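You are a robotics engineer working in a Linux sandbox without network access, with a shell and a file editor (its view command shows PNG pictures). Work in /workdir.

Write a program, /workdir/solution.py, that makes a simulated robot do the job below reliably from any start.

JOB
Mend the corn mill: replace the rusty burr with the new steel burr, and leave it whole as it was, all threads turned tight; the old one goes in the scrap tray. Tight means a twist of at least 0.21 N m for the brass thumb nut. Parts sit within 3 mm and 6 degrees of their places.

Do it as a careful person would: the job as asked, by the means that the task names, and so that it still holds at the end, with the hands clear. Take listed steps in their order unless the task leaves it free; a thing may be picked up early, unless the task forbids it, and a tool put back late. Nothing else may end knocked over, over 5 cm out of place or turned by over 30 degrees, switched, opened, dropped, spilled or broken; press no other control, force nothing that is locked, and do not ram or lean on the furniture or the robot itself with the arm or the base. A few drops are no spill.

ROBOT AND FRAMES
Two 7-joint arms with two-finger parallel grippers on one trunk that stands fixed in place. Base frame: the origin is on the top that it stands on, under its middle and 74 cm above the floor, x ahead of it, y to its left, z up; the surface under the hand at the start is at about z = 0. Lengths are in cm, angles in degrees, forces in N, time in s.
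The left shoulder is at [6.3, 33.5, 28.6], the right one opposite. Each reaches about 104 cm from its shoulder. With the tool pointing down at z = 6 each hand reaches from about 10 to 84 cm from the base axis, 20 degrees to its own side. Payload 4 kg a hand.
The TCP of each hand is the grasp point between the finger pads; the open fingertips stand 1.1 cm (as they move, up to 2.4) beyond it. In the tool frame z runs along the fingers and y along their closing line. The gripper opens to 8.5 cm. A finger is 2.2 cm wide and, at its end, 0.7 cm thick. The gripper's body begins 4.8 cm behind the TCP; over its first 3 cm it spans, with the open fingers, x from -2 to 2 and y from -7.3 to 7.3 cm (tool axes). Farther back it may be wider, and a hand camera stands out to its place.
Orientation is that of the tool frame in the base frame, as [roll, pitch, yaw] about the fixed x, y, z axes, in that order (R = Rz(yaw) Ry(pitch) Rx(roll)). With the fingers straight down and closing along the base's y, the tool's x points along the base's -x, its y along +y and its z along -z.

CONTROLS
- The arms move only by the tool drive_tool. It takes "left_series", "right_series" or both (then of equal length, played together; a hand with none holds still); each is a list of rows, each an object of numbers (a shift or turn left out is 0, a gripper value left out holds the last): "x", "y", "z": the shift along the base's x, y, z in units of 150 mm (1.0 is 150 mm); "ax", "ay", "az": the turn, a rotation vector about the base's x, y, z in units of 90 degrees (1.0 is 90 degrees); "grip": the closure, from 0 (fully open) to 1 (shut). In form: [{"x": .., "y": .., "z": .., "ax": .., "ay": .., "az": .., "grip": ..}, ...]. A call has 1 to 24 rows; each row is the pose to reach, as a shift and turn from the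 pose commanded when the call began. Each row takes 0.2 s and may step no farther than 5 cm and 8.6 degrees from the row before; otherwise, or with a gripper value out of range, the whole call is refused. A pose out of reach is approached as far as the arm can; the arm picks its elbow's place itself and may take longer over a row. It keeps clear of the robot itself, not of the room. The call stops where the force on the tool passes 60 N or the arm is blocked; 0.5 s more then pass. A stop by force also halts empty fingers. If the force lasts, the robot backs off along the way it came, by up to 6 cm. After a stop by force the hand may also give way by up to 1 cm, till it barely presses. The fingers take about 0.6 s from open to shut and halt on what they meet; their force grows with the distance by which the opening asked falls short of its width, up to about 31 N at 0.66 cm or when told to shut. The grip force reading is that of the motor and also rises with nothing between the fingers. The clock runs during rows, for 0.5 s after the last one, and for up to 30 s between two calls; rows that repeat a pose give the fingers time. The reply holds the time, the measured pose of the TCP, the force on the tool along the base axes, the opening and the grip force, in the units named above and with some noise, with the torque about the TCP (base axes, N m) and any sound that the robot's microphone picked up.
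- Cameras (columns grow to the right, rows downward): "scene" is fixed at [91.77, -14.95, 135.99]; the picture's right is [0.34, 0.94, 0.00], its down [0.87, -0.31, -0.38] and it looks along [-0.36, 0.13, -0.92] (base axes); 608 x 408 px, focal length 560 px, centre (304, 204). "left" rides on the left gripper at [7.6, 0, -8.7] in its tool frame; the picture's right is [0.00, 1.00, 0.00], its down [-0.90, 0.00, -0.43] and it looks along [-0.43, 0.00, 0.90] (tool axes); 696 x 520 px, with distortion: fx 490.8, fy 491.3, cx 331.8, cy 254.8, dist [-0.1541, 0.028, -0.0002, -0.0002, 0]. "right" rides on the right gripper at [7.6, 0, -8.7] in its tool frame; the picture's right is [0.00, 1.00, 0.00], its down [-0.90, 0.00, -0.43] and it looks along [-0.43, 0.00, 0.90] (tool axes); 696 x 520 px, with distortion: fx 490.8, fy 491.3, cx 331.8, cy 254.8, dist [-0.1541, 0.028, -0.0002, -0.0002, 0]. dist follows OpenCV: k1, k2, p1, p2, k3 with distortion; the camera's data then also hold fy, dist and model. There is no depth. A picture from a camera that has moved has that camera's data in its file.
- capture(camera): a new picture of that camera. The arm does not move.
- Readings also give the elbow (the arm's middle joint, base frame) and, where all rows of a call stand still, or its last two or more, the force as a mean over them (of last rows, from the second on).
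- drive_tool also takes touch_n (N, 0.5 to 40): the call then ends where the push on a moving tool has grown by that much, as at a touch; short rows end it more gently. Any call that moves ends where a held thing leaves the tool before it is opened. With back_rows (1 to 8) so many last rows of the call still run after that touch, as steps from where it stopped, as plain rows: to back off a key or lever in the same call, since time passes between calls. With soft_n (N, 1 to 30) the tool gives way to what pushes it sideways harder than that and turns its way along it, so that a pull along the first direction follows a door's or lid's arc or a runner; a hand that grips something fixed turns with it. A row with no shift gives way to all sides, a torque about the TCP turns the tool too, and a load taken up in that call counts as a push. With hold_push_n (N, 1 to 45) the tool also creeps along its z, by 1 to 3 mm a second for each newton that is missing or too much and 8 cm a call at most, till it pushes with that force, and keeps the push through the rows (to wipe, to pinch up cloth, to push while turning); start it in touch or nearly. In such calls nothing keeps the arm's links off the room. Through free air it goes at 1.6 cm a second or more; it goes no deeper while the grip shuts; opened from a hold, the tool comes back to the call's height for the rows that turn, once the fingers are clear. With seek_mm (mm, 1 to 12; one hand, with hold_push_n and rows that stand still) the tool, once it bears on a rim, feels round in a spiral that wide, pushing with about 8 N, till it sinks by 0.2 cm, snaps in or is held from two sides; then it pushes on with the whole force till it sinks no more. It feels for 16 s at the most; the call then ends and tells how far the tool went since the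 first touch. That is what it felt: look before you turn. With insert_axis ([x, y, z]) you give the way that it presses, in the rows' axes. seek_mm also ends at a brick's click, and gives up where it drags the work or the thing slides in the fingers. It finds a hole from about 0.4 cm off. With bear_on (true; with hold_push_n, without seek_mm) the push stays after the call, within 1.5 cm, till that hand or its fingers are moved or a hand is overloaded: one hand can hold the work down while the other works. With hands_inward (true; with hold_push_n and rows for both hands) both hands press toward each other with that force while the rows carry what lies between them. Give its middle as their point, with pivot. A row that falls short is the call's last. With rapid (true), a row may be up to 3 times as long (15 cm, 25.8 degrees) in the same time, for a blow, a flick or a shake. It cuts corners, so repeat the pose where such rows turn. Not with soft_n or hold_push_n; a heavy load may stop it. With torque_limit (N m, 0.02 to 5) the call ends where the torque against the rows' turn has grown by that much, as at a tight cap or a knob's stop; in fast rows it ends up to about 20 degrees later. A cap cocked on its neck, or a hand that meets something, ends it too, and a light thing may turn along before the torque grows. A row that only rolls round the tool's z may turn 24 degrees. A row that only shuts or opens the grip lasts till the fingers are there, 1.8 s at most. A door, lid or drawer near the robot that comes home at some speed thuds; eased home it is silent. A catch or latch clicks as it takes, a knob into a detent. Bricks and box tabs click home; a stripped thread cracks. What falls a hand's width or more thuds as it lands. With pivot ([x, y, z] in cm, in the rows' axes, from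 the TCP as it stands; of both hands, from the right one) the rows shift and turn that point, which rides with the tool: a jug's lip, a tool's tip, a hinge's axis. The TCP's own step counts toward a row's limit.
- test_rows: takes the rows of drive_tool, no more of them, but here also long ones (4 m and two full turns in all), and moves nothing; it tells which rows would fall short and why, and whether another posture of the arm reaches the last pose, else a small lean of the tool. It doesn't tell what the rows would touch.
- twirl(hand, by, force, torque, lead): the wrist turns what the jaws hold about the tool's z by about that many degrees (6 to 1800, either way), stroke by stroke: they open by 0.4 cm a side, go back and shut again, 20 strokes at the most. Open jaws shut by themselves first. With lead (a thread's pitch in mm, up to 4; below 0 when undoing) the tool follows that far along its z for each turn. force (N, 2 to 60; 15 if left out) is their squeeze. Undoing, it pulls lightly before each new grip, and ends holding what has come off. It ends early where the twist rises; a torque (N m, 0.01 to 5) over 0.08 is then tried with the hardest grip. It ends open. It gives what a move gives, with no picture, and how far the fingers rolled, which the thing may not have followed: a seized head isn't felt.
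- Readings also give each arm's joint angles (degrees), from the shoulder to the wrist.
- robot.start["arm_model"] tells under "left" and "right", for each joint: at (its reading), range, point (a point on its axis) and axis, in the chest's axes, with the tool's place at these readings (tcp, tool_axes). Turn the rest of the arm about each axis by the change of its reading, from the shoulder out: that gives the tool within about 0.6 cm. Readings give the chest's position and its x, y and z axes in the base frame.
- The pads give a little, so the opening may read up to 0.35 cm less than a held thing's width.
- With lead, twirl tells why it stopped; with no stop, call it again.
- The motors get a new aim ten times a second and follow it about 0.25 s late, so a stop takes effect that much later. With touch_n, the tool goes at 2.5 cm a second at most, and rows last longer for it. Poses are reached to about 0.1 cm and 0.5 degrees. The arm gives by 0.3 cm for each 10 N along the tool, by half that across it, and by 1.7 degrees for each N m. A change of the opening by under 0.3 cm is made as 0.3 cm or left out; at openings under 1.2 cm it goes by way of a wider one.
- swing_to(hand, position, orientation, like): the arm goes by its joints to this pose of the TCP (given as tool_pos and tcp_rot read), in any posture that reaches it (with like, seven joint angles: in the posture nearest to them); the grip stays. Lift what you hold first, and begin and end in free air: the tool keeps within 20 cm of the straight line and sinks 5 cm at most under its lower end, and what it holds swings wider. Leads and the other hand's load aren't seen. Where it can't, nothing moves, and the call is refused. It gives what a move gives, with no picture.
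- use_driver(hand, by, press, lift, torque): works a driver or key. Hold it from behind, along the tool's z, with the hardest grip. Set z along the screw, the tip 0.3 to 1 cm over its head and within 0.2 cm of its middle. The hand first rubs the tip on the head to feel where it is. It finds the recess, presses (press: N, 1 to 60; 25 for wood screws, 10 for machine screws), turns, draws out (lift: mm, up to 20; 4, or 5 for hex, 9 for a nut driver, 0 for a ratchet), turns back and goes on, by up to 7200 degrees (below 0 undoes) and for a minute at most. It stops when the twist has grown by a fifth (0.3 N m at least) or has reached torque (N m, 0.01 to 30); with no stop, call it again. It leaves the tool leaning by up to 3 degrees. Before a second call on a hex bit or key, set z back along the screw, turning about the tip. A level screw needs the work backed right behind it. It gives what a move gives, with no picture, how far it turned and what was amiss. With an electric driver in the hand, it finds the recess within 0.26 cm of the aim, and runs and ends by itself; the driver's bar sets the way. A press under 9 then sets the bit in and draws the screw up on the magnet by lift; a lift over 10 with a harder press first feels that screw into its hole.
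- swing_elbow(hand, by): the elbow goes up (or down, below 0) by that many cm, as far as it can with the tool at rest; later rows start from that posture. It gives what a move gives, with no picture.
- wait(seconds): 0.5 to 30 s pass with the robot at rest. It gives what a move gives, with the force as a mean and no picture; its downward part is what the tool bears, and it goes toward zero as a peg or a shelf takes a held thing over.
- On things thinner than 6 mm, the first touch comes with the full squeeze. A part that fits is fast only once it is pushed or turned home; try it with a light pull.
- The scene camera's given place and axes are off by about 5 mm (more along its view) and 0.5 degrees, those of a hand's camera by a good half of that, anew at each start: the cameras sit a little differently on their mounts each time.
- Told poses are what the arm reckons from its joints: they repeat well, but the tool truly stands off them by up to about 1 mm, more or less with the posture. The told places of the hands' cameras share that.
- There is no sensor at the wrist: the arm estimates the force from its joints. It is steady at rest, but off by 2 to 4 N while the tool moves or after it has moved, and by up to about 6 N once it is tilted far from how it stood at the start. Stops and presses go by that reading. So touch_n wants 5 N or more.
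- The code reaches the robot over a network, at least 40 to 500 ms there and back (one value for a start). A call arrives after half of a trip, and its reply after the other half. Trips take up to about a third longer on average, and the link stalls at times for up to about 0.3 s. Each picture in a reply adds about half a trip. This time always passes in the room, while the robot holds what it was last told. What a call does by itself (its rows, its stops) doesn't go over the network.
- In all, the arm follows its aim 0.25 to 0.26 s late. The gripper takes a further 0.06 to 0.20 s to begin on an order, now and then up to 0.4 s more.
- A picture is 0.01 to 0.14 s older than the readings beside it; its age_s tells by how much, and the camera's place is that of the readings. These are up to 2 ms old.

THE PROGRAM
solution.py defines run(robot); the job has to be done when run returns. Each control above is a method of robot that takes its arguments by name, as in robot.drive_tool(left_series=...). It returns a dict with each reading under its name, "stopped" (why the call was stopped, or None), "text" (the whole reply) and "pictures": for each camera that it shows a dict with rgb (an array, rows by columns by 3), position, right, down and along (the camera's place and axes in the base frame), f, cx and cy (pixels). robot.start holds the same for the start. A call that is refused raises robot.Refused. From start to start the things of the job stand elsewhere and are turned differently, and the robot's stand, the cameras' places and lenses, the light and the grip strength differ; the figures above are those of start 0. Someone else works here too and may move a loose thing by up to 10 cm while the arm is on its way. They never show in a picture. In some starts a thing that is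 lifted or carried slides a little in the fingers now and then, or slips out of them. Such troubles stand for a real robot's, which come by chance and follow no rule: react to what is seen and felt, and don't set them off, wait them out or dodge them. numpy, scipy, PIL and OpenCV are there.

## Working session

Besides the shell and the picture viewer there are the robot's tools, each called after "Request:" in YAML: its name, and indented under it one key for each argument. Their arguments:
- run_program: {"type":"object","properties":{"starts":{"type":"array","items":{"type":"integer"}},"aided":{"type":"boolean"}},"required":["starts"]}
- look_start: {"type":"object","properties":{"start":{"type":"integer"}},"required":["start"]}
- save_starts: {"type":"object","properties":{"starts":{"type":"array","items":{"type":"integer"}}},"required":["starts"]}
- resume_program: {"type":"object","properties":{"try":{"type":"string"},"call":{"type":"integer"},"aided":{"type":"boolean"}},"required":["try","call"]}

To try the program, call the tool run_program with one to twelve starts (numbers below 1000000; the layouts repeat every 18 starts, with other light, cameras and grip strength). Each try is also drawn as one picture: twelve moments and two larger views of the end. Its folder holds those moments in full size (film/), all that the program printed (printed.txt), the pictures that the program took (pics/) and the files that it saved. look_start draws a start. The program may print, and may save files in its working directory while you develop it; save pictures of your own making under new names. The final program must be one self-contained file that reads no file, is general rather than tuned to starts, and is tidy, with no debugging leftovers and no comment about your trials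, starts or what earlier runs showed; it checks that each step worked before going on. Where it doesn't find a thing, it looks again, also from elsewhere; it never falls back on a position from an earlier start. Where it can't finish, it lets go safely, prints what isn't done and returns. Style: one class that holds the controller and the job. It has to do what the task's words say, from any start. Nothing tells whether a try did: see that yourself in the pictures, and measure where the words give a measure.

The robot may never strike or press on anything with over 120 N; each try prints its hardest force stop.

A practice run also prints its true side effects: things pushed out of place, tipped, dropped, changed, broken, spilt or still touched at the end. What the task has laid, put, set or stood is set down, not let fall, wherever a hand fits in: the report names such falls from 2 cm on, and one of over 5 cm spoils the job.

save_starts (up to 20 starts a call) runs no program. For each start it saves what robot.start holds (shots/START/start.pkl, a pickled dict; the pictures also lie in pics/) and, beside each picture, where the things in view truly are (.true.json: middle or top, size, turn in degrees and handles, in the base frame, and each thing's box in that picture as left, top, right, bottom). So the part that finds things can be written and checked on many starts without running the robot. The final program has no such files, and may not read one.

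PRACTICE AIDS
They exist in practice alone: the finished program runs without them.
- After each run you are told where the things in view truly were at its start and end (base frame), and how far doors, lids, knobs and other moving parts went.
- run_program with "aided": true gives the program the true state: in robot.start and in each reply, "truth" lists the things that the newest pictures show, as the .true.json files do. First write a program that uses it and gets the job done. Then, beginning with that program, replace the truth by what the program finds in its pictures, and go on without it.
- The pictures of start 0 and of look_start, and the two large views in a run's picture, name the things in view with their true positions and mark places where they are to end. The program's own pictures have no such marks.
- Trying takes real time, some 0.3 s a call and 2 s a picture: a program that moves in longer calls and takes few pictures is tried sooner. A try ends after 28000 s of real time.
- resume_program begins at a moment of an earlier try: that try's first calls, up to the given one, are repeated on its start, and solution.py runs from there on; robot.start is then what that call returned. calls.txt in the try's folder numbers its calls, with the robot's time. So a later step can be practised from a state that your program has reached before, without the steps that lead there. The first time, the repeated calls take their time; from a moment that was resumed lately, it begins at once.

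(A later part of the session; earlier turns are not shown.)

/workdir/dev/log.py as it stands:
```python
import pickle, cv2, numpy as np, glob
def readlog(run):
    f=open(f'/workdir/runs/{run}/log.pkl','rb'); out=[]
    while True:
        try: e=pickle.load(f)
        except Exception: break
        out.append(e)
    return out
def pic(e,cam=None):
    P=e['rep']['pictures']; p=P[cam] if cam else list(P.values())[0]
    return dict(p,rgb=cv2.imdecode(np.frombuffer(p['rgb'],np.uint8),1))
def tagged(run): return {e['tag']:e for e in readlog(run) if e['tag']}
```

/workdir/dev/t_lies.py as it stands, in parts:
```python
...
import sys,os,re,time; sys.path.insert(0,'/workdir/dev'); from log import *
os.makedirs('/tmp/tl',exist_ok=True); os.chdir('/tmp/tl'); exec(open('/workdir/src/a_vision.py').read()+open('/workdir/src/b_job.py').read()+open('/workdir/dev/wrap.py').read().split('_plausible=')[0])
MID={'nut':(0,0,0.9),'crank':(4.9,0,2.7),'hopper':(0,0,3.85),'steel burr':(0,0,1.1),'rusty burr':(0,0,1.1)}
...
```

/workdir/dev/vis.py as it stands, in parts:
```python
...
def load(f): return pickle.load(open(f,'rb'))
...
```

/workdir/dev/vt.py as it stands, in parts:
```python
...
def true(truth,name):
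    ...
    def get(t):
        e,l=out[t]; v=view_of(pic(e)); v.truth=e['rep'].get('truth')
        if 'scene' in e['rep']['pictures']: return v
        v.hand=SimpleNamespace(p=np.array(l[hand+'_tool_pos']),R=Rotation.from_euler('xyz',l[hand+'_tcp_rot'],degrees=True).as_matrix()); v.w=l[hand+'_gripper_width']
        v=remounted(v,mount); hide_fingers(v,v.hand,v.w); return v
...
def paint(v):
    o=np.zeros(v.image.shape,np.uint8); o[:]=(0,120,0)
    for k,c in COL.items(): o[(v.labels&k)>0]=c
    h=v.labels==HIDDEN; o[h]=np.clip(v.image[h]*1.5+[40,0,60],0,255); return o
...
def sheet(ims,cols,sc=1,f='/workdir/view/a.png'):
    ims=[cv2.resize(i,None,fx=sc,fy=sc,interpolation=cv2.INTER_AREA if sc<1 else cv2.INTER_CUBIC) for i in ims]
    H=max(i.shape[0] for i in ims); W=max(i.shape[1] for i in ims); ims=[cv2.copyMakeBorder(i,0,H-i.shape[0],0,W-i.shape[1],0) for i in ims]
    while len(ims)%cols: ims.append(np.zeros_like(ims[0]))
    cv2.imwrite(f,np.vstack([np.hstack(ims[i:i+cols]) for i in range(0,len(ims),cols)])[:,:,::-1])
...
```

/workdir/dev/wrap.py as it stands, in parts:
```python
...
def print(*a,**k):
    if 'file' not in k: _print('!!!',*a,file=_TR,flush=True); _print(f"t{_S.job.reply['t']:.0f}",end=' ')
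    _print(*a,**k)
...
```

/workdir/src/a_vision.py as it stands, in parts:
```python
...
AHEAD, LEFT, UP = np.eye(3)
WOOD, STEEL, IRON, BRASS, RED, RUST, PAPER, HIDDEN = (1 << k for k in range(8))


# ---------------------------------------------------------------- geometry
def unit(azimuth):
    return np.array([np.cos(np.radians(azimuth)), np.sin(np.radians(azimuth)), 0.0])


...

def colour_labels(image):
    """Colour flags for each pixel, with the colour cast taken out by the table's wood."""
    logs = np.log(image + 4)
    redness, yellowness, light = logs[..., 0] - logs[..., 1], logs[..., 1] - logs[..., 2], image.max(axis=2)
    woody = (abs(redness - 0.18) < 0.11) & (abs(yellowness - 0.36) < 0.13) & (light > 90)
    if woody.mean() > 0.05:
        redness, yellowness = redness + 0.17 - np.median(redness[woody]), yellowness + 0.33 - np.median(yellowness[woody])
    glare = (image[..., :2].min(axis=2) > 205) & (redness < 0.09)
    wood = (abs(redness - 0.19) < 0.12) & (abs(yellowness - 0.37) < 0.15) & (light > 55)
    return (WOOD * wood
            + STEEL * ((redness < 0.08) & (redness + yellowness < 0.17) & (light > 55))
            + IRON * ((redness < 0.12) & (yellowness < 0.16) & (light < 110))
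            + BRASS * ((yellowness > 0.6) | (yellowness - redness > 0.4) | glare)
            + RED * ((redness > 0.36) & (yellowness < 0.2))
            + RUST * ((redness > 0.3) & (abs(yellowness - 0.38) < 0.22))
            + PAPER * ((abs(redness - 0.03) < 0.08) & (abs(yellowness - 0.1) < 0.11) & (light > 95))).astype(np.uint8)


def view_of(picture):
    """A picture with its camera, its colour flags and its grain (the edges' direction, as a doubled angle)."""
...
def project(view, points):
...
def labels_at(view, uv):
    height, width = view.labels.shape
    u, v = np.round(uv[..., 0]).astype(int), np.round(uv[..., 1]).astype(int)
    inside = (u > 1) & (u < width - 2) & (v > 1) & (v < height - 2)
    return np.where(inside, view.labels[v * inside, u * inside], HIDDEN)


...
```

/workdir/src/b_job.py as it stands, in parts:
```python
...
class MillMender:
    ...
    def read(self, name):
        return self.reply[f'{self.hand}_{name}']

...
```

View /workdir/view/a.png

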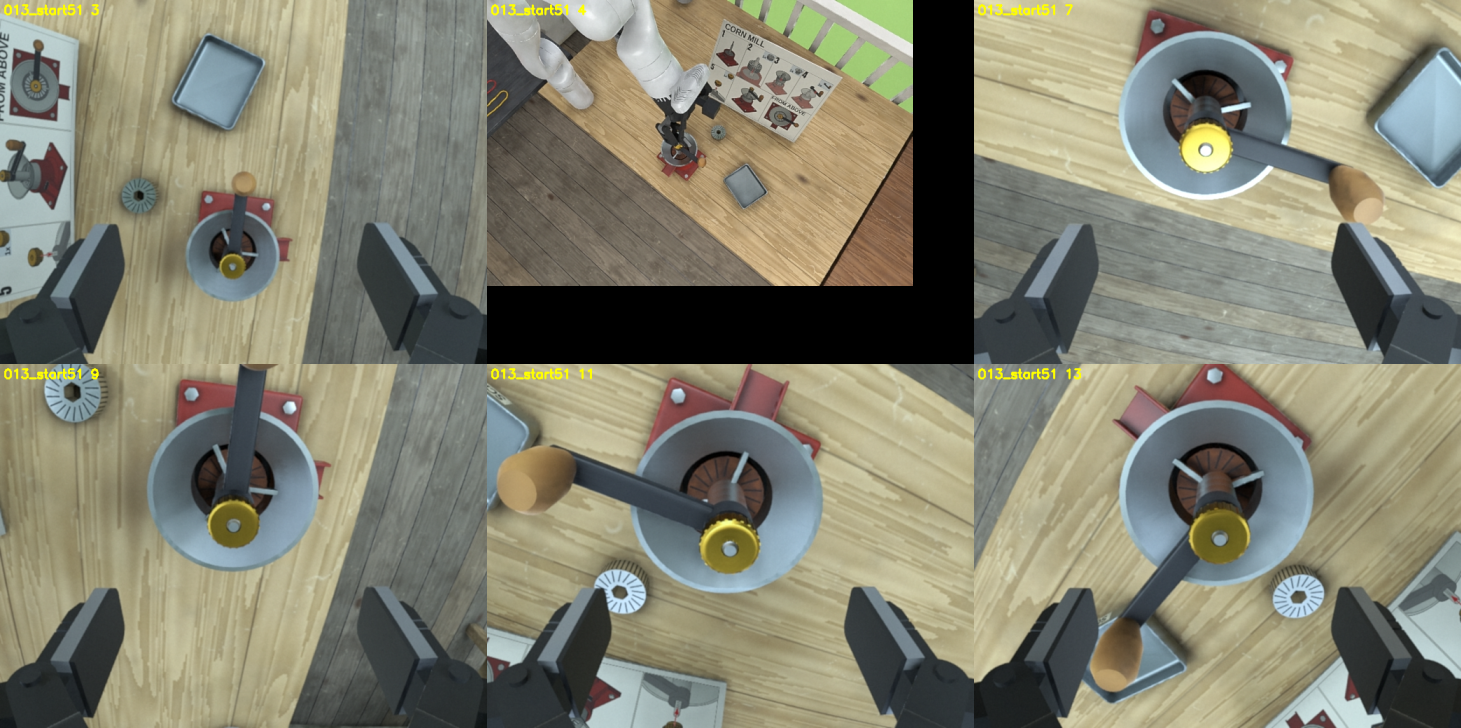

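```bash
cd /workdir/dev; ls ../shots | sort -n | tr '\n' ' '; cat > t_cast.py <<'E'
from vt import *
import glob,os
rows=[]
for d in sorted(glob.glob('/workdir/runs/01[0-3]_start*')):
    run=os.path.basename(d)
    try: L=readlog(run)
    except Exception as e: print(run,e); continue
    T=None
    for e in L:
        if e['rep'].get('truth') and true(e['rep']['truth'],'mill') is not None: T=true(e['rep']['truth'],'mill'); break
    out=[]
    es=[e for e in L if e['rep'].get('pictures') and 'measure_mill' in e['tag'] and 'scene' not in e['rep']['pictures']][:1]
    for e,c in [(L[0],'scene')]+[(e,list(e['rep']['pictures'])[0]) for e in es]:
        p=dict(e['rep']['pictures'][c]); p['rgb']=cv2.imdecode(np.frombuffer(p['rgb'],np.uint8),1)
        v=view_of(p)
        P=np.array([T.p+u*unit(T.yaw)+w*unit(T.yaw+90) for u in np.arange(10,22,.5) for w in np.arange(-12,8,.5)])
        uv=project(v,P); ok=labels_at(v,uv)!=HIDDEN; px=v.image[uv[ok,1].round().astype(int),uv[ok,0].round().astype(int)]
        l=np.log(px+4); out+= [np.median(l[:,0]-l[:,1]),np.median(l[:,1]-l[:,2]),np.median(px.max(1)),(labels_at(v,uv)[ok]&WOOD>0).mean()]
    print(run,' '.join(f'{x:7.2f}' for x in out)); 
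E
python t_cast.py
```

```text
0 1 2 3 4 5 6 7 8 9 10 11 12 13 14 15 16 17 010_start0    0.14    0.31  172.85    1.00    0.15    0.27  158.87    0.99
010_start1    0.19    0.34  171.46    0.92    0.16    0.31  163.00    0.92
010_start10    0.17    0.33  175.03    0.89    0.11    0.28  186.87    0.95
010_start12    0.18    0.35  166.63    0.87    0.17    0.37  183.46    0.88
010_start13    0.14    0.28  172.50    0.88    0.15    0.30  186.99    0.87
010_start16    0.18    0.33  162.25    0.78    0.15    0.32  196.08    0.77
010_start2    0.18    0.33  164.37    0.79    0.11    0.27  177.26    0.82
010_start3    0.16    0.34  166.52    0.88    0.21    0.36  210.67    0.87
010_start4    0.16    0.30  184.33    0.81    0.16    0.29  217.84    0.85
010_start6    0.18    0.37  195.95    0.86    0.20    0.38  204.32    0.87
010_start7    0.20    0.38  164.44    0.86    0.19    0.38  173.88    0.88
010_start9    0.18    0.32  140.31    0.86    0.14    0.29  174.18    0.87
011_start18    0.18    0.35  172.59    1.00    0.20    0.35  201.07    1.00
011_start19    0.11    0.27  167.10    0.93    0.14    0.31  203.22    0.92
011_start20    0.17    0.31  160.29    0.73    0.21    0.32  189.99    0.82
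011_start21    0.18    0.39  190.89    0.88    0.19    0.40  216.92    0.87
011_start22    0.16    0.33  147.08    0.76    0.14    0.30  187.51    0.82
011_start23    0.19    0.35  182.24    0.94    0.19    0.35  197.03    0.92
011_start26    0.22    0.36  170.91    0.90    0.20    0.34  201.94    0.94
011_start28    0.13    0.32  147.94    0.94    0.17    0.31  184.54    0.94
011_start29    0.21    0.35  207.29    0.97    0.16    0.33  185.30    0.96
011_start31    0.16    0.34  173.80    0.81    0.17    0.34  178.97    0.86
011_start33    0.22    0.40  173.56    0.89    0.24    0.41  182.63    0.91
011_start34    0.19    0.36  120.89    0.75    0.25    0.37  192.46    0.79
012_start36    0.16    0.34  174.43    0.99    0.13    0.35  196.47    1.00
012_start37    0.18    0.30  199.64    0.93    0.20    0.33  250.50    0.90
012_start38    0.19    0.34  180.06    0.67    0.19    0.35  171.99    0.80
012_start39    0.20    0.36  166.41    0.89    0.18    0.33  195.99    0.87
012_start40    0.20    0.36  178.04    0.80    0.22    0.37  170.43    0.84
012_start41    0.17    0.30  155.86    0.95    0.14    0.29  186.26    0.91
012_start42    0.16    0.33  201.56    0.89    0.17    0.33  195.90    0.86
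012_start43    0.15    0.29  191.20    0.87    0.18    0.29  190.25    0.88
012_start44    0.19    0.35  168.67    0.91    0.17    0.31  189.21    0.92
012_start45    0.17    0.33  181.00    0.87    0.06    0.31  253.74    0.61
012_start46    0.16    0.33  160.03    0.90    0.17    0.30  203.15    0.95
012_start47    0.23    0.38  187.82    0.97    0.18    0.32  217.57    0.95
013_start48    0.18    0.34  163.71    0.81    0.19    0.33  187.22    0.87
013_start49    0.16    0.36  172.80    0.80    0.21    0.37  187.18    0.86
013_start50    0.16    0.34  156.86    0.93    0.12    0.33  166.85    0.91
013_start51    0.15    0.29  178.72    0.91    0.04    0.21  172.14    0.03
013_start52    0.15    0.34  143.08    0.76    0.14    0.31  171.88    0.78
013_start53    0.16    0.30  165.76    0.89    0.21    0.31  191.73    0.87
013_start54    0.19    0.33  195.34    0.97    0.22    0.35  181.51    0.99
013_start55    0.14    0.29  181.28    0.92    0.21    0.31  203.33    0.93
013_start56    0.16    0.35  240.95    0.77    0.17    0.33  207.73    0.81
013_start57    0.18    0.33  165.85    0.68    0.17    0.32  180.63    0.87
013_start58    0.15    0.30  194.37    0.78    0.12    0.27  176.40    0.86
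013_start59    0.16    0.31  169.55    0.90    0.15    0.30  170.32    0.92
```

Request:
save_starts:
  starts: [900,901,902,903,904,905,906,907,908,909,910,911,912,913,914,915,916,917,918,919]

```text
shots/900: start.pkl, pics/000_scene.true.json, pics/000_right.true.json, pics/000_left.true.json
shots/901: start.pkl, pics/000_scene.true.json, pics/000_right.true.json, pics/000_left.true.json
shots/902: start.pkl, pics/000_scene.true.json, pics/000_right.true.json, pics/000_left.true.json
shots/903: start.pkl, pics/000_scene.true.json, pics/000_right.true.json, pics/000_left.true.json
shots/904: start.pkl, pics/000_scene.true.json, pics/000_right.true.json, pics/000_left.true.json
shots/905: start.pkl, pics/000_scene.true.json, pics/000_right.true.json, pics/000_left.true.json
shots/906: start.pkl, pics/000_scene.true.json, pics/000_right.true.json, pics/000_left.true.json
shots/907: start.pkl, pics/000_scene.true.json, pics/000_right.true.json, pics/000_left.true.json
shots/908: start.pkl, pics/000_scene.true.json, pics/000_right.true.json, pics/000_left.true.json
shots/909: start.pkl, pics/000_scene.true.json, pics/000_right.true.json, pics/000_left.true.json
shots/910: start.pkl, pics/000_scene.true.json, pics/000_right.true.json, pics/000_left.true.json
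shots/911: start.pkl, pics/000_scene.true.json, pics/000_right.true.json, pics/000_left.true.json
shots/912: start.pkl, pics/000_scene.true.json, pics/000_right.true.json, pics/000_left.true.json
shots/913: start.pkl, pics/000_scene.true.json, pics/000_right.true.json, pics/000_left.true.json
shots/914: start.pkl, pics/000_scene.true.json, pics/000_right.true.json, pics/000_left.true.json
shots/915: start.pkl, pics/000_scene.true.json, pics/000_right.true.json, pics/000_left.true.json
shots/916: start.pkl, pics/000_scene.true.json, pics/000_right.true.json, pics/000_left.true.json
shots/917: start.pkl, pics/000_scene.true.json, pics/000_right.true.json, pics/000_left.true.json
shots/918: start.pkl, pics/000_scene.true.json, pics/000_right.true.json, pics/000_left.true.json
shots/919: start.pkl, pics/000_scene.true.json, pics/000_right.true.json, pics/000_left.true.json
```

Request:
save_starts:
  starts: [920,921,922,923,924,925,926,927,928,929,930,931,932,933,934,935,936,937,938,939]

```text
shots/920: start.pkl, pics/000_scene.true.json, pics/000_right.true.json, pics/000_left.true.json
shots/921: start.pkl, pics/000_scene.true.json, pics/000_right.true.json, pics/000_left.true.json
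shots/922: start.pkl, pics/000_scene.true.json, pics/000_right.true.json, pics/000_left.true.json
shots/923: start.pkl, pics/000_scene.true.json, pics/000_right.true.json, pics/000_left.true.json
shots/924: start.pkl, pics/000_scene.true.json, pics/000_right.true.json, pics/000_left.true.json
shots/925: start.pkl, pics/000_scene.true.json, pics/000_right.true.json, pics/000_left.true.json
shots/926: start.pkl, pics/000_scene.true.json, pics/000_right.true.json, pics/000_left.true.json
shots/927: start.pkl, pics/000_scene.true.json, pics/000_right.true.json, pics/000_left.true.json
shots/928: start.pkl, pics/000_scene.true.json, pics/000_right.true.json, pics/000_left.true.json
shots/929: start.pkl, pics/000_scene.true.json, pics/000_right.true.json, pics/000_left.true.json
shots/930: start.pkl, pics/000_scene.true.json, pics/000_right.true.json, pics/000_left.true.json
shots/931: start.pkl, pics/000_scene.true.json, pics/000_right.true.json, pics/000_left.true.json
shots/932: start.pkl, pics/000_scene.true.json, pics/000_right.true.json, pics/000_left.true.json
shots/933: start.pkl, pics/000_scene.true.json, pics/000_right.true.json, pics/000_left.true.json
shots/934: start.pkl, pics/000_scene.true.json, pics/000_right.true.json, pics/000_left.true.json
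shots/935: start.pkl, pics/000_scene.true.json, pics/000_right.true.json, pics/000_left.true.json
shots/936: start.pkl, pics/000_scene.true.json, pics/000_right.true.json, pics/000_left.true.json
shots/937: start.pkl, pics/000_scene.true.json, pics/000_right.true.json, pics/000_left.true.json
shots/938: start.pkl, pics/000_scene.true.json, pics/000_right.true.json, pics/000_left.true.json
shots/939: start.pkl, pics/000_scene.true.json, pics/000_right.true.json, pics/000_left.true.json
```

Request:
save_starts:
  starts: [940,941,942,943,944,945,946,947,948,949,950,951,952,953,954,955,956,957,958,959]

```text
shots/940: start.pkl, pics/000_scene.true.json, pics/000_right.true.json, pics/000_left.true.json
shots/941: start.pkl, pics/000_scene.true.json, pics/000_right.true.json, pics/000_left.true.json
shots/942: start.pkl, pics/000_scene.true.json, pics/000_right.true.json, pics/000_left.true.json
shots/943: start.pkl, pics/000_scene.true.json, pics/000_right.true.json, pics/000_left.true.json
shots/944: start.pkl, pics/000_scene.true.json, pics/000_right.true.json, pics/000_left.true.json
shots/945: start.pkl, pics/000_scene.true.json, pics/000_right.true.json, pics/000_left.true.json
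shots/946: start.pkl, pics/000_scene.true.json, pics/000_right.true.json, pics/000_left.true.json
shots/947: start.pkl, pics/000_scene.true.json, pics/000_right.true.json, pics/000_left.true.json
shots/948: start.pkl, pics/000_scene.true.json, pics/000_right.true.json, pics/000_left.true.json
shots/949: start.pkl, pics/000_scene.true.json, pics/000_right.true.json, pics/000_left.true.json
shots/950: start.pkl, pics/000_scene.true.json, pics/000_right.true.json, pics/000_left.true.json
shots/951: start.pkl, pics/000_scene.true.json, pics/000_right.true.json, pics/000_left.true.json
shots/952: start.pkl, pics/000_scene.true.json, pics/000_right.true.json, pics/000_left.true.json
shots/953: start.pkl, pics/000_scene.true.json, pics/000_right.true.json, pics/000_left.true.json
shots/954: start.pkl, pics/000_scene.true.json, pics/000_right.true.json, pics/000_left.true.json
shots/955: start.pkl, pics/000_scene.true.json, pics/000_right.true.json, pics/000_left.true.json
shots/956: start.pkl, pics/000_scene.true.json, pics/000_right.true.json, pics/000_left.true.json
shots/957: start.pkl, pics/000_scene.true.json, pics/000_right.true.json, pics/000_left.true.json
shots/958: start.pkl, pics/000_scene.true.json, pics/000_right.true.json, pics/000_left.true.json
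shots/959: start.pkl, pics/000_scene.true.json, pics/000_right.true.json, pics/000_left.true.json
```

Request:
save_starts:
  starts: [960,961,962,963,964,965,966,967,968,969,970,971,972,973,974,975,976,977,978,979]

```text
shots/960: start.pkl, pics/000_scene.true.json, pics/000_right.true.json, pics/000_left.true.json
shots/961: start.pkl, pics/000_scene.true.json, pics/000_right.true.json, pics/000_left.true.json
shots/962: start.pkl, pics/000_scene.true.json, pics/000_right.true.json, pics/000_left.true.json
shots/963: start.pkl, pics/000_scene.true.json, pics/000_right.true.json, pics/000_left.true.json
shots/964: start.pkl, pics/000_scene.true.json, pics/000_right.true.json, pics/000_left.true.json
shots/965: start.pkl, pics/000_scene.true.json, pics/000_right.true.json, pics/000_left.true.json
shots/966: start.pkl, pics/000_scene.true.json, pics/000_right.true.json, pics/000_left.true.json
shots/967: start.pkl, pics/000_scene.true.json, pics/000_right.true.json, pics/000_left.true.json
shots/968: start.pkl, pics/000_scene.true.json, pics/000_right.true.json, pics/000_left.true.json
shots/969: start.pkl, pics/000_scene.true.json, pics/000_right.true.json, pics/000_left.true.json
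shots/970: start.pkl, pics/000_scene.true.json, pics/000_right.true.json, pics/000_left.true.json
shots/971: start.pkl, pics/000_scene.true.json, pics/000_right.true.json, pics/000_left.true.json
shots/972: start.pkl, pics/000_scene.true.json, pics/000_right.true.json, pics/000_left.true.json
shots/973: start.pkl, pics/000_scene.true.json, pics/000_right.true.json, pics/000_left.true.json
shots/974: start.pkl, pics/000_scene.true.json, pics/000_right.true.json, pics/000_left.true.json
shots/975: start.pkl, pics/000_scene.true.json, pics/000_right.true.json, pics/000_left.true.json
shots/976: start.pkl, pics/000_scene.true.json, pics/000_right.true.json, pics/000_left.true.json
shots/977: start.pkl, pics/000_scene.true.json, pics/000_right.true.json, pics/000_left.true.json
shots/978: start.pkl, pics/000_scene.true.json, pics/000_right.true.json, pics/000_left.true.json
shots/979: start.pkl, pics/000_scene.true.json, pics/000_right.true.json, pics/000_left.true.json
```

```bash
cd /workdir/dev; cat t_scene.py; cat log.py
```

```text
from vt import *
for s in range(18):
    st=pickle.load(open(f'/workdir/shots/{s}/start.pkl','rb')); v=view_of(st['pictures']['scene']); T=json.load(open(f'/workdir/shots/{s}/pics/000_scene.true.json'))['things']; o=f'{s:2d}'; t0=time.time()
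    for name,c,r in(('mill',(45,0,0),55),('tray',None,45),('steel burr',None,40),('leaflet',None,55)):
        f=search([v],SHAPES[name],placing(c or M.p),[r,r,0,0,0,180]); t=true(T,name)
        if name=='mill': M=f
        e=err(f,t,name) if t else np.r_[f.p,f.yaw]; o+=f' | {name[:4]}{" " if t else "?"}{np.hypot(*e[:2]):4.1f} {e[3]:4.0f} e{f.edges:.2f} c{f.colours:.2f}'
    print(o,round(time.time()-t0,1))
import pickle, cv2, numpy as np, glob
def readlog(run):
    f=open(f'/workdir/runs/{run}/log.pkl','rb'); out=[]
    while True:
        try: e=pickle.load(f)
        except Exception: break
        out.append(e)
    return out
def pic(e,cam=None):
    P=e['rep']['pictures']; p=P[cam] if cam else list(P.values())[0]
    return dict(p,rgb=cv2.imdecode(np.frombuffer(p['rgb'],np.uint8),1))
def tagged(run): return {e['tag']:e for e in readlog(run) if e['tag']}
```

```bash
cd /workdir/dev; cat > t_cast2.py <<'E'
from vt import *
import glob,os
R=[]
for s in [*range(18),*range(900,980)]:
    st=pickle.load(open(f'/workdir/shots/{s}/start.pkl','rb')); T=[]
    for c in ['left','right','scene']: T+=json.load(open(f'/workdir/shots/{s}/pics/000_{c}.true.json'))['things']
    M=true(T,'mill')
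    if M is None: print(s,'no mill'); continue
    P=np.array([M.p+u*unit(M.yaw)+w*unit(M.yaw+90) for u in np.arange(-15,40,.5) for w in np.arange(-13,12,.5)])
    for n,r in(('mill',14),('tray',11),('steel burr',5)):
        t=true(T,n)
        if t is not None: P=P[np.linalg.norm(P-t.p,axis=1)>r]
    for c in ['scene','left','right']:
        v=view_of(st['pictures'][c]); uv=project(v,P); ok=(labels_at(v,uv)!=HIDDEN)&((P-v.p)@v.R[:,2]>10)
        if c!='scene': ok&=uv[:,1]<300
        if ok.sum()<600: continue
        px=v.image[uv[ok,1].round().astype(int),uv[ok,0].round().astype(int)]; l=np.log(px+4); L=labels_at(v,uv)[ok]
        R.append((s,c,np.median(l[:,0]-l[:,1]),np.median(l[:,1]-l[:,2]),np.median(px.max(1)),(L&WOOD>0).mean(),(L&BRASS>0).mean()))
pickle.dump(R,open('cast.pkl','wb'))
A=np.array([r[2:] for r in R]); print(len(A)); print(np.percentile(A,[0,1,5,50,95,99,100],axis=0).round(2)); print(np.cov(A[:,:2].T))
for r in sorted(R,key=lambda r:r[5])[:25]: print(r[:2],np.round(r[2:],2))
E
python t_cast2.py
```

```text
178
[[-0.0000e+00  6.0000e-02  1.3251e+02  3.8000e-01  0.0000e+00]
 [ 1.1000e-01  2.5000e-01  1.4724e+02  6.0000e-01  0.0000e+00]
 [ 1.2000e-01  2.7000e-01  1.5682e+02  8.1000e-01  0.0000e+00]
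 [ 1.7000e-01  3.3000e-01  1.8519e+02  9.6000e-01  0.0000e+00]
 [ 2.2000e-01  3.8000e-01  2.2085e+02  1.0000e+00  4.0000e-02]
 [ 2.6000e-01  4.0000e-01  2.3284e+02  1.0000e+00  1.3000e-01]
 [ 2.7000e-01  4.3000e-01  2.4384e+02  1.0000e+00  1.8000e-01]]
[[0.00111113 0.00106977]
 [0.00106977 0.00161824]]
(952, 'scene') [-0.0000e+00  6.0000e-02  1.7449e+02  3.8000e-01  1.8000e-01]
(967, 'scene') [  0.2    0.35 163.54   0.56   0.  ]
(970, 'scene') [1.3000e-01 2.9000e-01 1.5299e+02 6.1000e-01 0.0000e+00]
(10, 'scene') [1.6000e-01 3.0000e-01 1.8213e+02 6.4000e-01 1.6000e-01]
(16, 'scene') [  0.17   0.32 167.57   0.68   0.  ]
(916, 'scene') [  0.23   0.36 175.93   0.74   0.  ]
(931, 'scene') [1.5000e-01 3.3000e-01 1.9005e+02 7.5000e-01 3.0000e-02]
(949, 'scene') [1.3000e-01 2.7000e-01 1.7616e+02 7.7000e-01 2.0000e-02]
(9, 'left') [2.100e-01 3.200e-01 1.789e+02 7.800e-01 1.000e-02]
(12, 'left') [1.9000e-01 3.5000e-01 1.6481e+02 8.1000e-01 1.0000e-02]
(930, 'left') [1.6000e-01 3.5000e-01 1.7253e+02 8.2000e-01 0.0000e+00]
(7, 'left') [1.2000e-01 3.1000e-01 1.8155e+02 8.3000e-01 2.0000e-02]
(943, 'left') [1.6000e-01 3.0000e-01 1.4634e+02 8.3000e-01 4.0000e-02]
(907, 'right') [1.7000e-01 3.5000e-01 1.6676e+02 8.3000e-01 1.0000e-02]
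(11, 'left') [1.800e-01 2.800e-01 2.059e+02 8.300e-01 0.000e+00]
(977, 'scene') [1.3000e-01 3.6000e-01 1.7416e+02 8.4000e-01 8.0000e-02]
(944, 'left') [1.8000e-01 3.4000e-01 1.8087e+02 8.4000e-01 4.0000e-02]
(927, 'left') [1.9000e-01 3.3000e-01 1.9147e+02 8.5000e-01 0.0000e+00]
(979, 'right') [1.7000e-01 3.3000e-01 2.0613e+02 8.5000e-01 0.0000e+00]
(13, 'scene') [1.4000e-01 2.8000e-01 1.7972e+02 8.5000e-01 5.0000e-02]
(907, 'left') [1.600e-01 3.100e-01 1.678e+02 8.500e-01 5.000e-02]
(911, 'left') [1.6000e-01 2.6000e-01 1.8428e+02 8.5000e-01 0.0000e+00]
(961, 'left') [  0.19   0.33 161.67   0.85   0.  ]
(977, 'right') [1.5000e-01 3.2000e-01 2.0251e+02 8.6000e-01 0.0000e+00]
(948, 'left') [2.000e-01 3.500e-01 1.791e+02 8.600e-01 2.000e-02]
```

```bash
cd /workdir; python - <<'E'
import re
s=open('src/a_vision.py').read()
old=s[s.index('def colour_labels(image):'):s.index("    glare = (image")]
new='''def colour_cast(colours, light):
    """By how much a picture's wood is redder and yellower than the table's is."""
    cast = np.zeros(2)
    for leeway in (0.17, 0.12, 0.12):
        woody = (abs(colours - TABLE_COLOUR - cast).max(axis=2) < leeway) & (light > 90)
        if woody.mean() > 0.05:
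            cast = np.average(colours[woody], axis=0, weights=light[woody] ** 4) - TABLE_COLOUR
    return cast


def colour_labels(image):
    """Colour flags for each pixel."""
    colours, light = -np.diff(np.log(image + 4)), image.max(axis=2)
    redness, yellowness = np.moveaxis(colours - colour_cast(colours[::4, ::4], light[::4, ::4]), 2, 0)
'''
s=s.replace(old,new)
s=s.replace("(1 << k for k in range(8))\n","(1 << k for k in range(8))\nTABLE_COLOUR = np.array([0.17, 0.325])      # redness and yellowness: the logarithms of red to green and green to blue\n")
open('src/a_vision.py','w').write(s)
E
cd dev; cat > t_cast3.py <<'E'
from vt import *
import glob,os
np.set_printoptions(suppress=True,precision=2,linewidth=200)
for d in sorted(glob.glob('/workdir/runs/01[0-3]_start*')):
    run=os.path.basename(d); L=readlog(run); C=[];O=[];ns=[]
    for e in L:
        if e['rep'].get('pictures') and 'scene' not in e['rep']['pictures']:
            im=cv2.GaussianBlur(pic(e)['rgb'].astype(np.float32),(0,0),0.7)[::4,::4]; c,l=-np.diff(np.log(im+4)),im.max(2)
            C.append(colour_cast(c,l)); ns.append(e['n'])
            w=(abs(c[...,0]-.18)<.11)&(abs(c[...,1]-.36)<.13)&(l>90); O.append(np.median(c[w],axis=0)-[.17,.33] if w.mean()>.05 else [0,0])
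    if not C: continue
    C=np.array(C);O=np.array(O); m=np.median(C,axis=0); dv=abs(C-m).max(1)
    print(run,len(C),m,'old',np.median(O,axis=0),'dev90 %.2f max %.2f'%(np.percentile(dv,90),dv.max()),ns[dv.argmax()],C[dv.argmax()],'oldmax %.2f'%abs(O-np.median(O,axis=0)).max())
E
python t_cast3.py
```

```text
010_start0 71 [-0.02 -0.06] old [-0.02 -0.05] dev90 0.01 max 0.02 91 [-0.02 -0.04] oldmax 0.02
010_start1 75 [-0.01 -0.01] old [-0.01 -0.01] dev90 0.01 max 0.01 93 [-0.01  0.  ] oldmax 0.01
010_start10 41 [-0.07 -0.05] old [-0.06 -0.05] dev90 0.02 max 0.03 175 [-0.06 -0.03] oldmax 0.02
010_start12 84 [-0.    0.05] old [-0.    0.05] dev90 0.01 max 0.02 200 [-0.01  0.03] oldmax 0.02
010_start13 69 [-0.02 -0.02] old [-0.02 -0.02] dev90 0.01 max 0.02 157 [-0.02 -0.  ] oldmax 0.02
010_start16 76 [-0.02 -0.01] old [-0.02 -0.01] dev90 0.02 max 0.03 52 [-0.01  0.02] oldmax 0.03
010_start2 74 [-0.06 -0.05] old [-0.05 -0.05] dev90 0.02 max 0.02 85 [-0.05 -0.03] oldmax 0.02
010_start3 69 [0.04 0.03] old [0.04 0.03] dev90 0.02 max 0.02 100 [0.05 0.05] oldmax 0.02
010_start4 69 [-0.01 -0.04] old [-0.01 -0.03] dev90 0.01 max 0.01 93 [-0.   -0.02] oldmax 0.01
010_start6 69 [0.03 0.06] old [0.03 0.05] dev90 0.01 max 0.02 175 [0.02 0.04] oldmax 0.03
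010_start7 71 [0.01 0.05] old [0.01 0.04] dev90 0.01 max 0.02 188 [0.02 0.07] oldmax 0.02
010_start9 73 [-0.03 -0.03] old [-0.02 -0.03] dev90 0.01 max 0.02 155 [-0.02 -0.05] oldmax 0.02
011_start18 66 [0.03 0.03] old [0.04 0.03] dev90 0.02 max 0.02 85 [0.04 0.04] oldmax 0.02
011_start19 70 [-0.03 -0.01] old [-0.03 -0.01] dev90 0.01 max 0.02 195 [-0.04 -0.03] oldmax 0.01
011_start20 72 [0.04 0.  ] old [0.05 0.  ] dev90 0.02 max 0.03 110 [ 0.03 -0.03] oldmax 0.03
011_start21 66 [0.02 0.08] old [0.02 0.07] dev90 0.02 max 0.03 104 [0.04 0.11] oldmax 0.04
011_start22 10 [-0.03 -0.01] old [-0.03 -0.01] dev90 0.01 max 0.01 6 [-0.03 -0.03] oldmax 0.01
011_start23 78 [0.02 0.03] old [0.02 0.03] dev90 0.01 max 0.02 135 [0.03 0.05] oldmax 0.02
011_start26 66 [0.03 0.01] old [0.03 0.01] dev90 0.01 max 0.02 123 [0.04 0.03] oldmax 0.02
011_start28 48 [ 0. -0.] old [0.01 0.  ] dev90 0.01 max 0.01 153 [-0.   -0.02] oldmax 0.02
011_start29 66 [-0.01 -0.  ] old [-0.01 -0.  ] dev90 0.01 max 0.02 6 [-0.02 -0.02] oldmax 0.02
011_start31 89 [-0.    0.01] old [-0.    0.01] dev90 0.03 max 0.04 55 [0.01 0.05] oldmax 0.04
011_start33 67 [0.07 0.09] old [0.06 0.08] dev90 0.01 max 0.02 160 [0.08 0.11] oldmax 0.02
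011_start34 73 [0.08 0.05] old [0.08 0.04] dev90 0.02 max 0.03 202 [0.06 0.02] oldmax 0.02
012_start36 14 [-0.04  0.02] old [-0.04  0.02] dev90 0.01 max 0.01 6 [-0.05  0.  ] oldmax 0.01
012_start37 44 [0.03 0.01] old [0.05 0.01] dev90 0.02 max 0.05 105 [-0.02  0.01] oldmax 0.04
012_start38 48 [0.02 0.03] old [0.02 0.03] dev90 0.02 max 0.02 108 [0.03 0.05] oldmax 0.02
012_start39 44 [0.01 0.01] old [0.01 0.01] dev90 0.01 max 0.02 85 [ 0.   -0.01] oldmax 0.02
012_start40 13 [0.05 0.05] old [0.05 0.05] dev90 0.01 max 0.01 6 [0.05 0.04] oldmax 0.01
012_start41 37 [-0.02 -0.03] old [-0.02 -0.03] dev90 0.01 max 0.02 64 [-0.   -0.03] oldmax 0.01
012_start42 51 [0.   0.01] old [0.01 0.01] dev90 0.01 max 0.02 108 [-0.   -0.01] oldmax 0.02
012_start43 42 [ 0.01 -0.03] old [ 0.01 -0.03] dev90 0.01 max 0.01 61 [ 0.01 -0.04] oldmax 0.01
012_start44 13 [ 0.   -0.01] old [ 0.   -0.01] dev90 0.01 max 0.01 6 [-0.   -0.02] oldmax 0.01
012_start45 13 [-0.04 -0.01] old [-0.02 -0.01] dev90 0.03 max 0.08 3 [-0.12 -0.04] oldmax 0.02
012_start46 44 [-0.   -0.02] old [ 0.   -0.02] dev90 0.01 max 0.02 119 [ 0.   -0.01] oldmax 0.01
012_start47 46 [0.01 0.01] old [0.02 0.01] dev90 0.01 max 0.02 148 [-0.   -0.01] oldmax 0.01
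013_start48 26 [0.02 0.01] old [0.02 0.02] dev90 0.01 max 0.01 10 [0.02 0.03] oldmax 0.01
013_start49 167 [0.03 0.03] old [0.03 0.03] dev90 0.03 max 0.04 234 [0.06 0.07] oldmax 0.04
013_start50 62 [-0.05  0.  ] old [-0.04  0.  ] dev90 0.01 max 0.01 190 [-0.05 -0.01] oldmax 0.01
013_start51 7 [-0.14 -0.11] old [0. 0.] dev90 0.01 max 0.02 7 [-0.14 -0.12] oldmax 0.00
013_start52 142 [-0.03 -0.01] old [-0.02 -0.01] dev90 0.01 max 0.02 150 [-0.05 -0.03] oldmax 0.03
013_start53 112 [ 0.04 -0.01] old [ 0.04 -0.01] dev90 0.01 max 0.02 293 [ 0.03 -0.03] oldmax 0.02
013_start54 139 [0.05 0.02] old [0.05 0.02] dev90 0.01 max 0.02 200 [ 0.03 -0.01] oldmax 0.03
013_start55 58 [ 0.04 -0.02] old [ 0.04 -0.02] dev90 0.01 max 0.02 171 [ 0.05 -0.  ] oldmax 0.01
013_start56 81 [0.01 0.02] old [0.01 0.02] dev90 0.02 max 0.03 68 [0.02 0.05] oldmax 0.03
013_start57 142 [-0.  0.] old [0. 0.] dev90 0.01 max 0.02 323 [0.01 0.02] oldmax 0.02
013_start58 24 [-0.05 -0.05] old [-0.05 -0.05] dev90 0.01 max 0.01 6 [-0.06 -0.06] oldmax 0.03
013_start59 22 [-0.02 -0.03] old [-0.02 -0.03] dev90 0.02 max 0.02 61 [-0.03 -0.05] oldmax 0.01
```

```bash
cd /workdir; sed -i 's/< leeway) \& (light > 90)$/< leeway) \& (light > 90) \& (light < 248)/' src/a_vision.py; cd dev; cat > t_lab.py <<'E'
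from vt import *
ims=[]
for a in sys.argv[3:]:
    run,ns=a.split(':'); L=readlog(run)
    for n in ns.split(','):
        e=[e for e in L if e['n']==int(n) and e['rep'].get('pictures')][0]; v=view_of(pic(e)); ims+=[v.image.astype(np.uint8),paint(v)]
sheet(ims,int(sys.argv[1]),float(sys.argv[2]))
E
python -c "
from vt import *
for r in('012_start45','012_start37'): print([(e['n'],e['tag']) for e in readlog(r) if e['rep'].get('pictures')][:14])"; python t_lab.py 4 0.55 012_start45:3,6,10 012_start37:3 013_start51:3,11 && echo ok
```

```text
[(0, 'start'), (3, 'measure_mill'), (6, 'measure_mill'), (8, 'measure_mill'), (10, 'measure_mill'), (12, 'measure_mill'), (14, 'undo_nut.reach_for_nut.reach_for.confirm:nut'), (16, 'undo_nut.reach_for_nut.reach_for.confirm:nut'), (54, 'look_down_on'), (56, 'look_down_on'), (57, 'look_at_scene'), (59, ''), (61, ''), (63, '')]
[(0, 'start'), (3, 'measure_mill'), (6, 'measure_mill'), (8, 'measure_mill'), (10, 'measure_mill'), (12, 'measure_mill'), (14, 'undo_nut.reach_for_nut.reach_for.confirm:nut'), (16, 'undo_nut.reach_for_nut.reach_for.confirm:nut'), (54, 'look_down_on'), (56, 'look_down_on'), (57, 'look_at_scene'), (59, ''), (61, ''), (64, '')]
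ok
```

View /workdir/view/a.png

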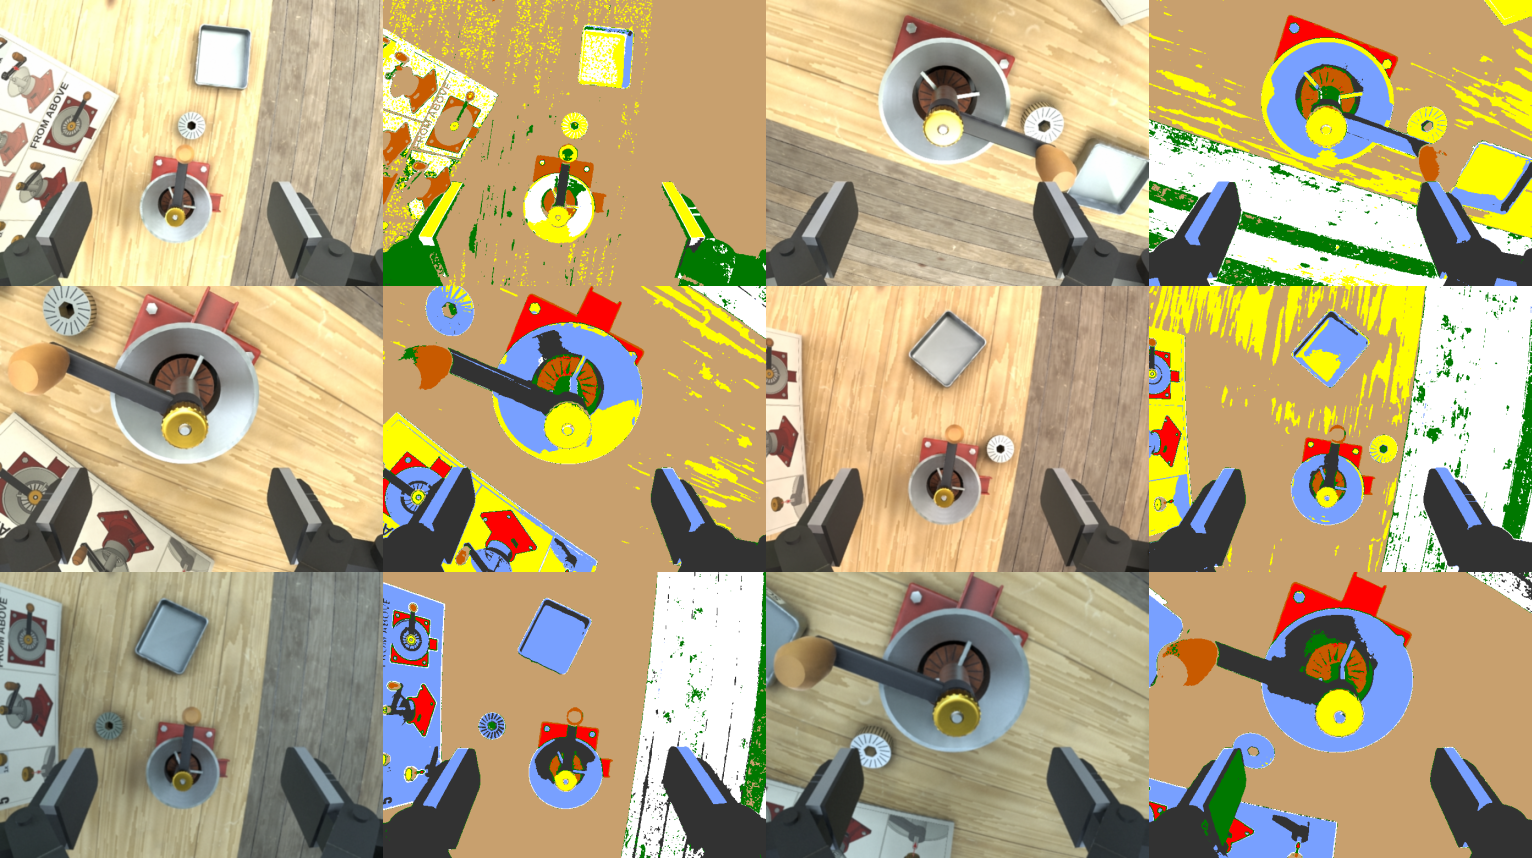

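```bash
cd /workdir; python - <<'E'
s=open('src/a_vision.py').read()
s=s.replace(" & (light > 90) & (light < 248)"," & (light > 90)")
s=s.replace('''    colours, light = -np.diff(np.log(image + 4)), image.max(axis=2)
''','''    colours, light = -np.diff(np.log(image + 4)), image.max(axis=2)
    red_clipped = (image[..., 0] > 246) & (image[..., 1] < 250) & (colours[..., 1] > 0.17)
    colours[red_clipped, 0] = np.maximum(colours[red_clipped, 0], TABLE_COLOUR[0])
''')
open('src/a_vision.py','w').write(s)
E
cd dev; python t_lab.py 4 0.55 012_start45:3,6,10 012_start37:3 013_start56:3 011_start21:3 && echo ok
```

```text
ok
```

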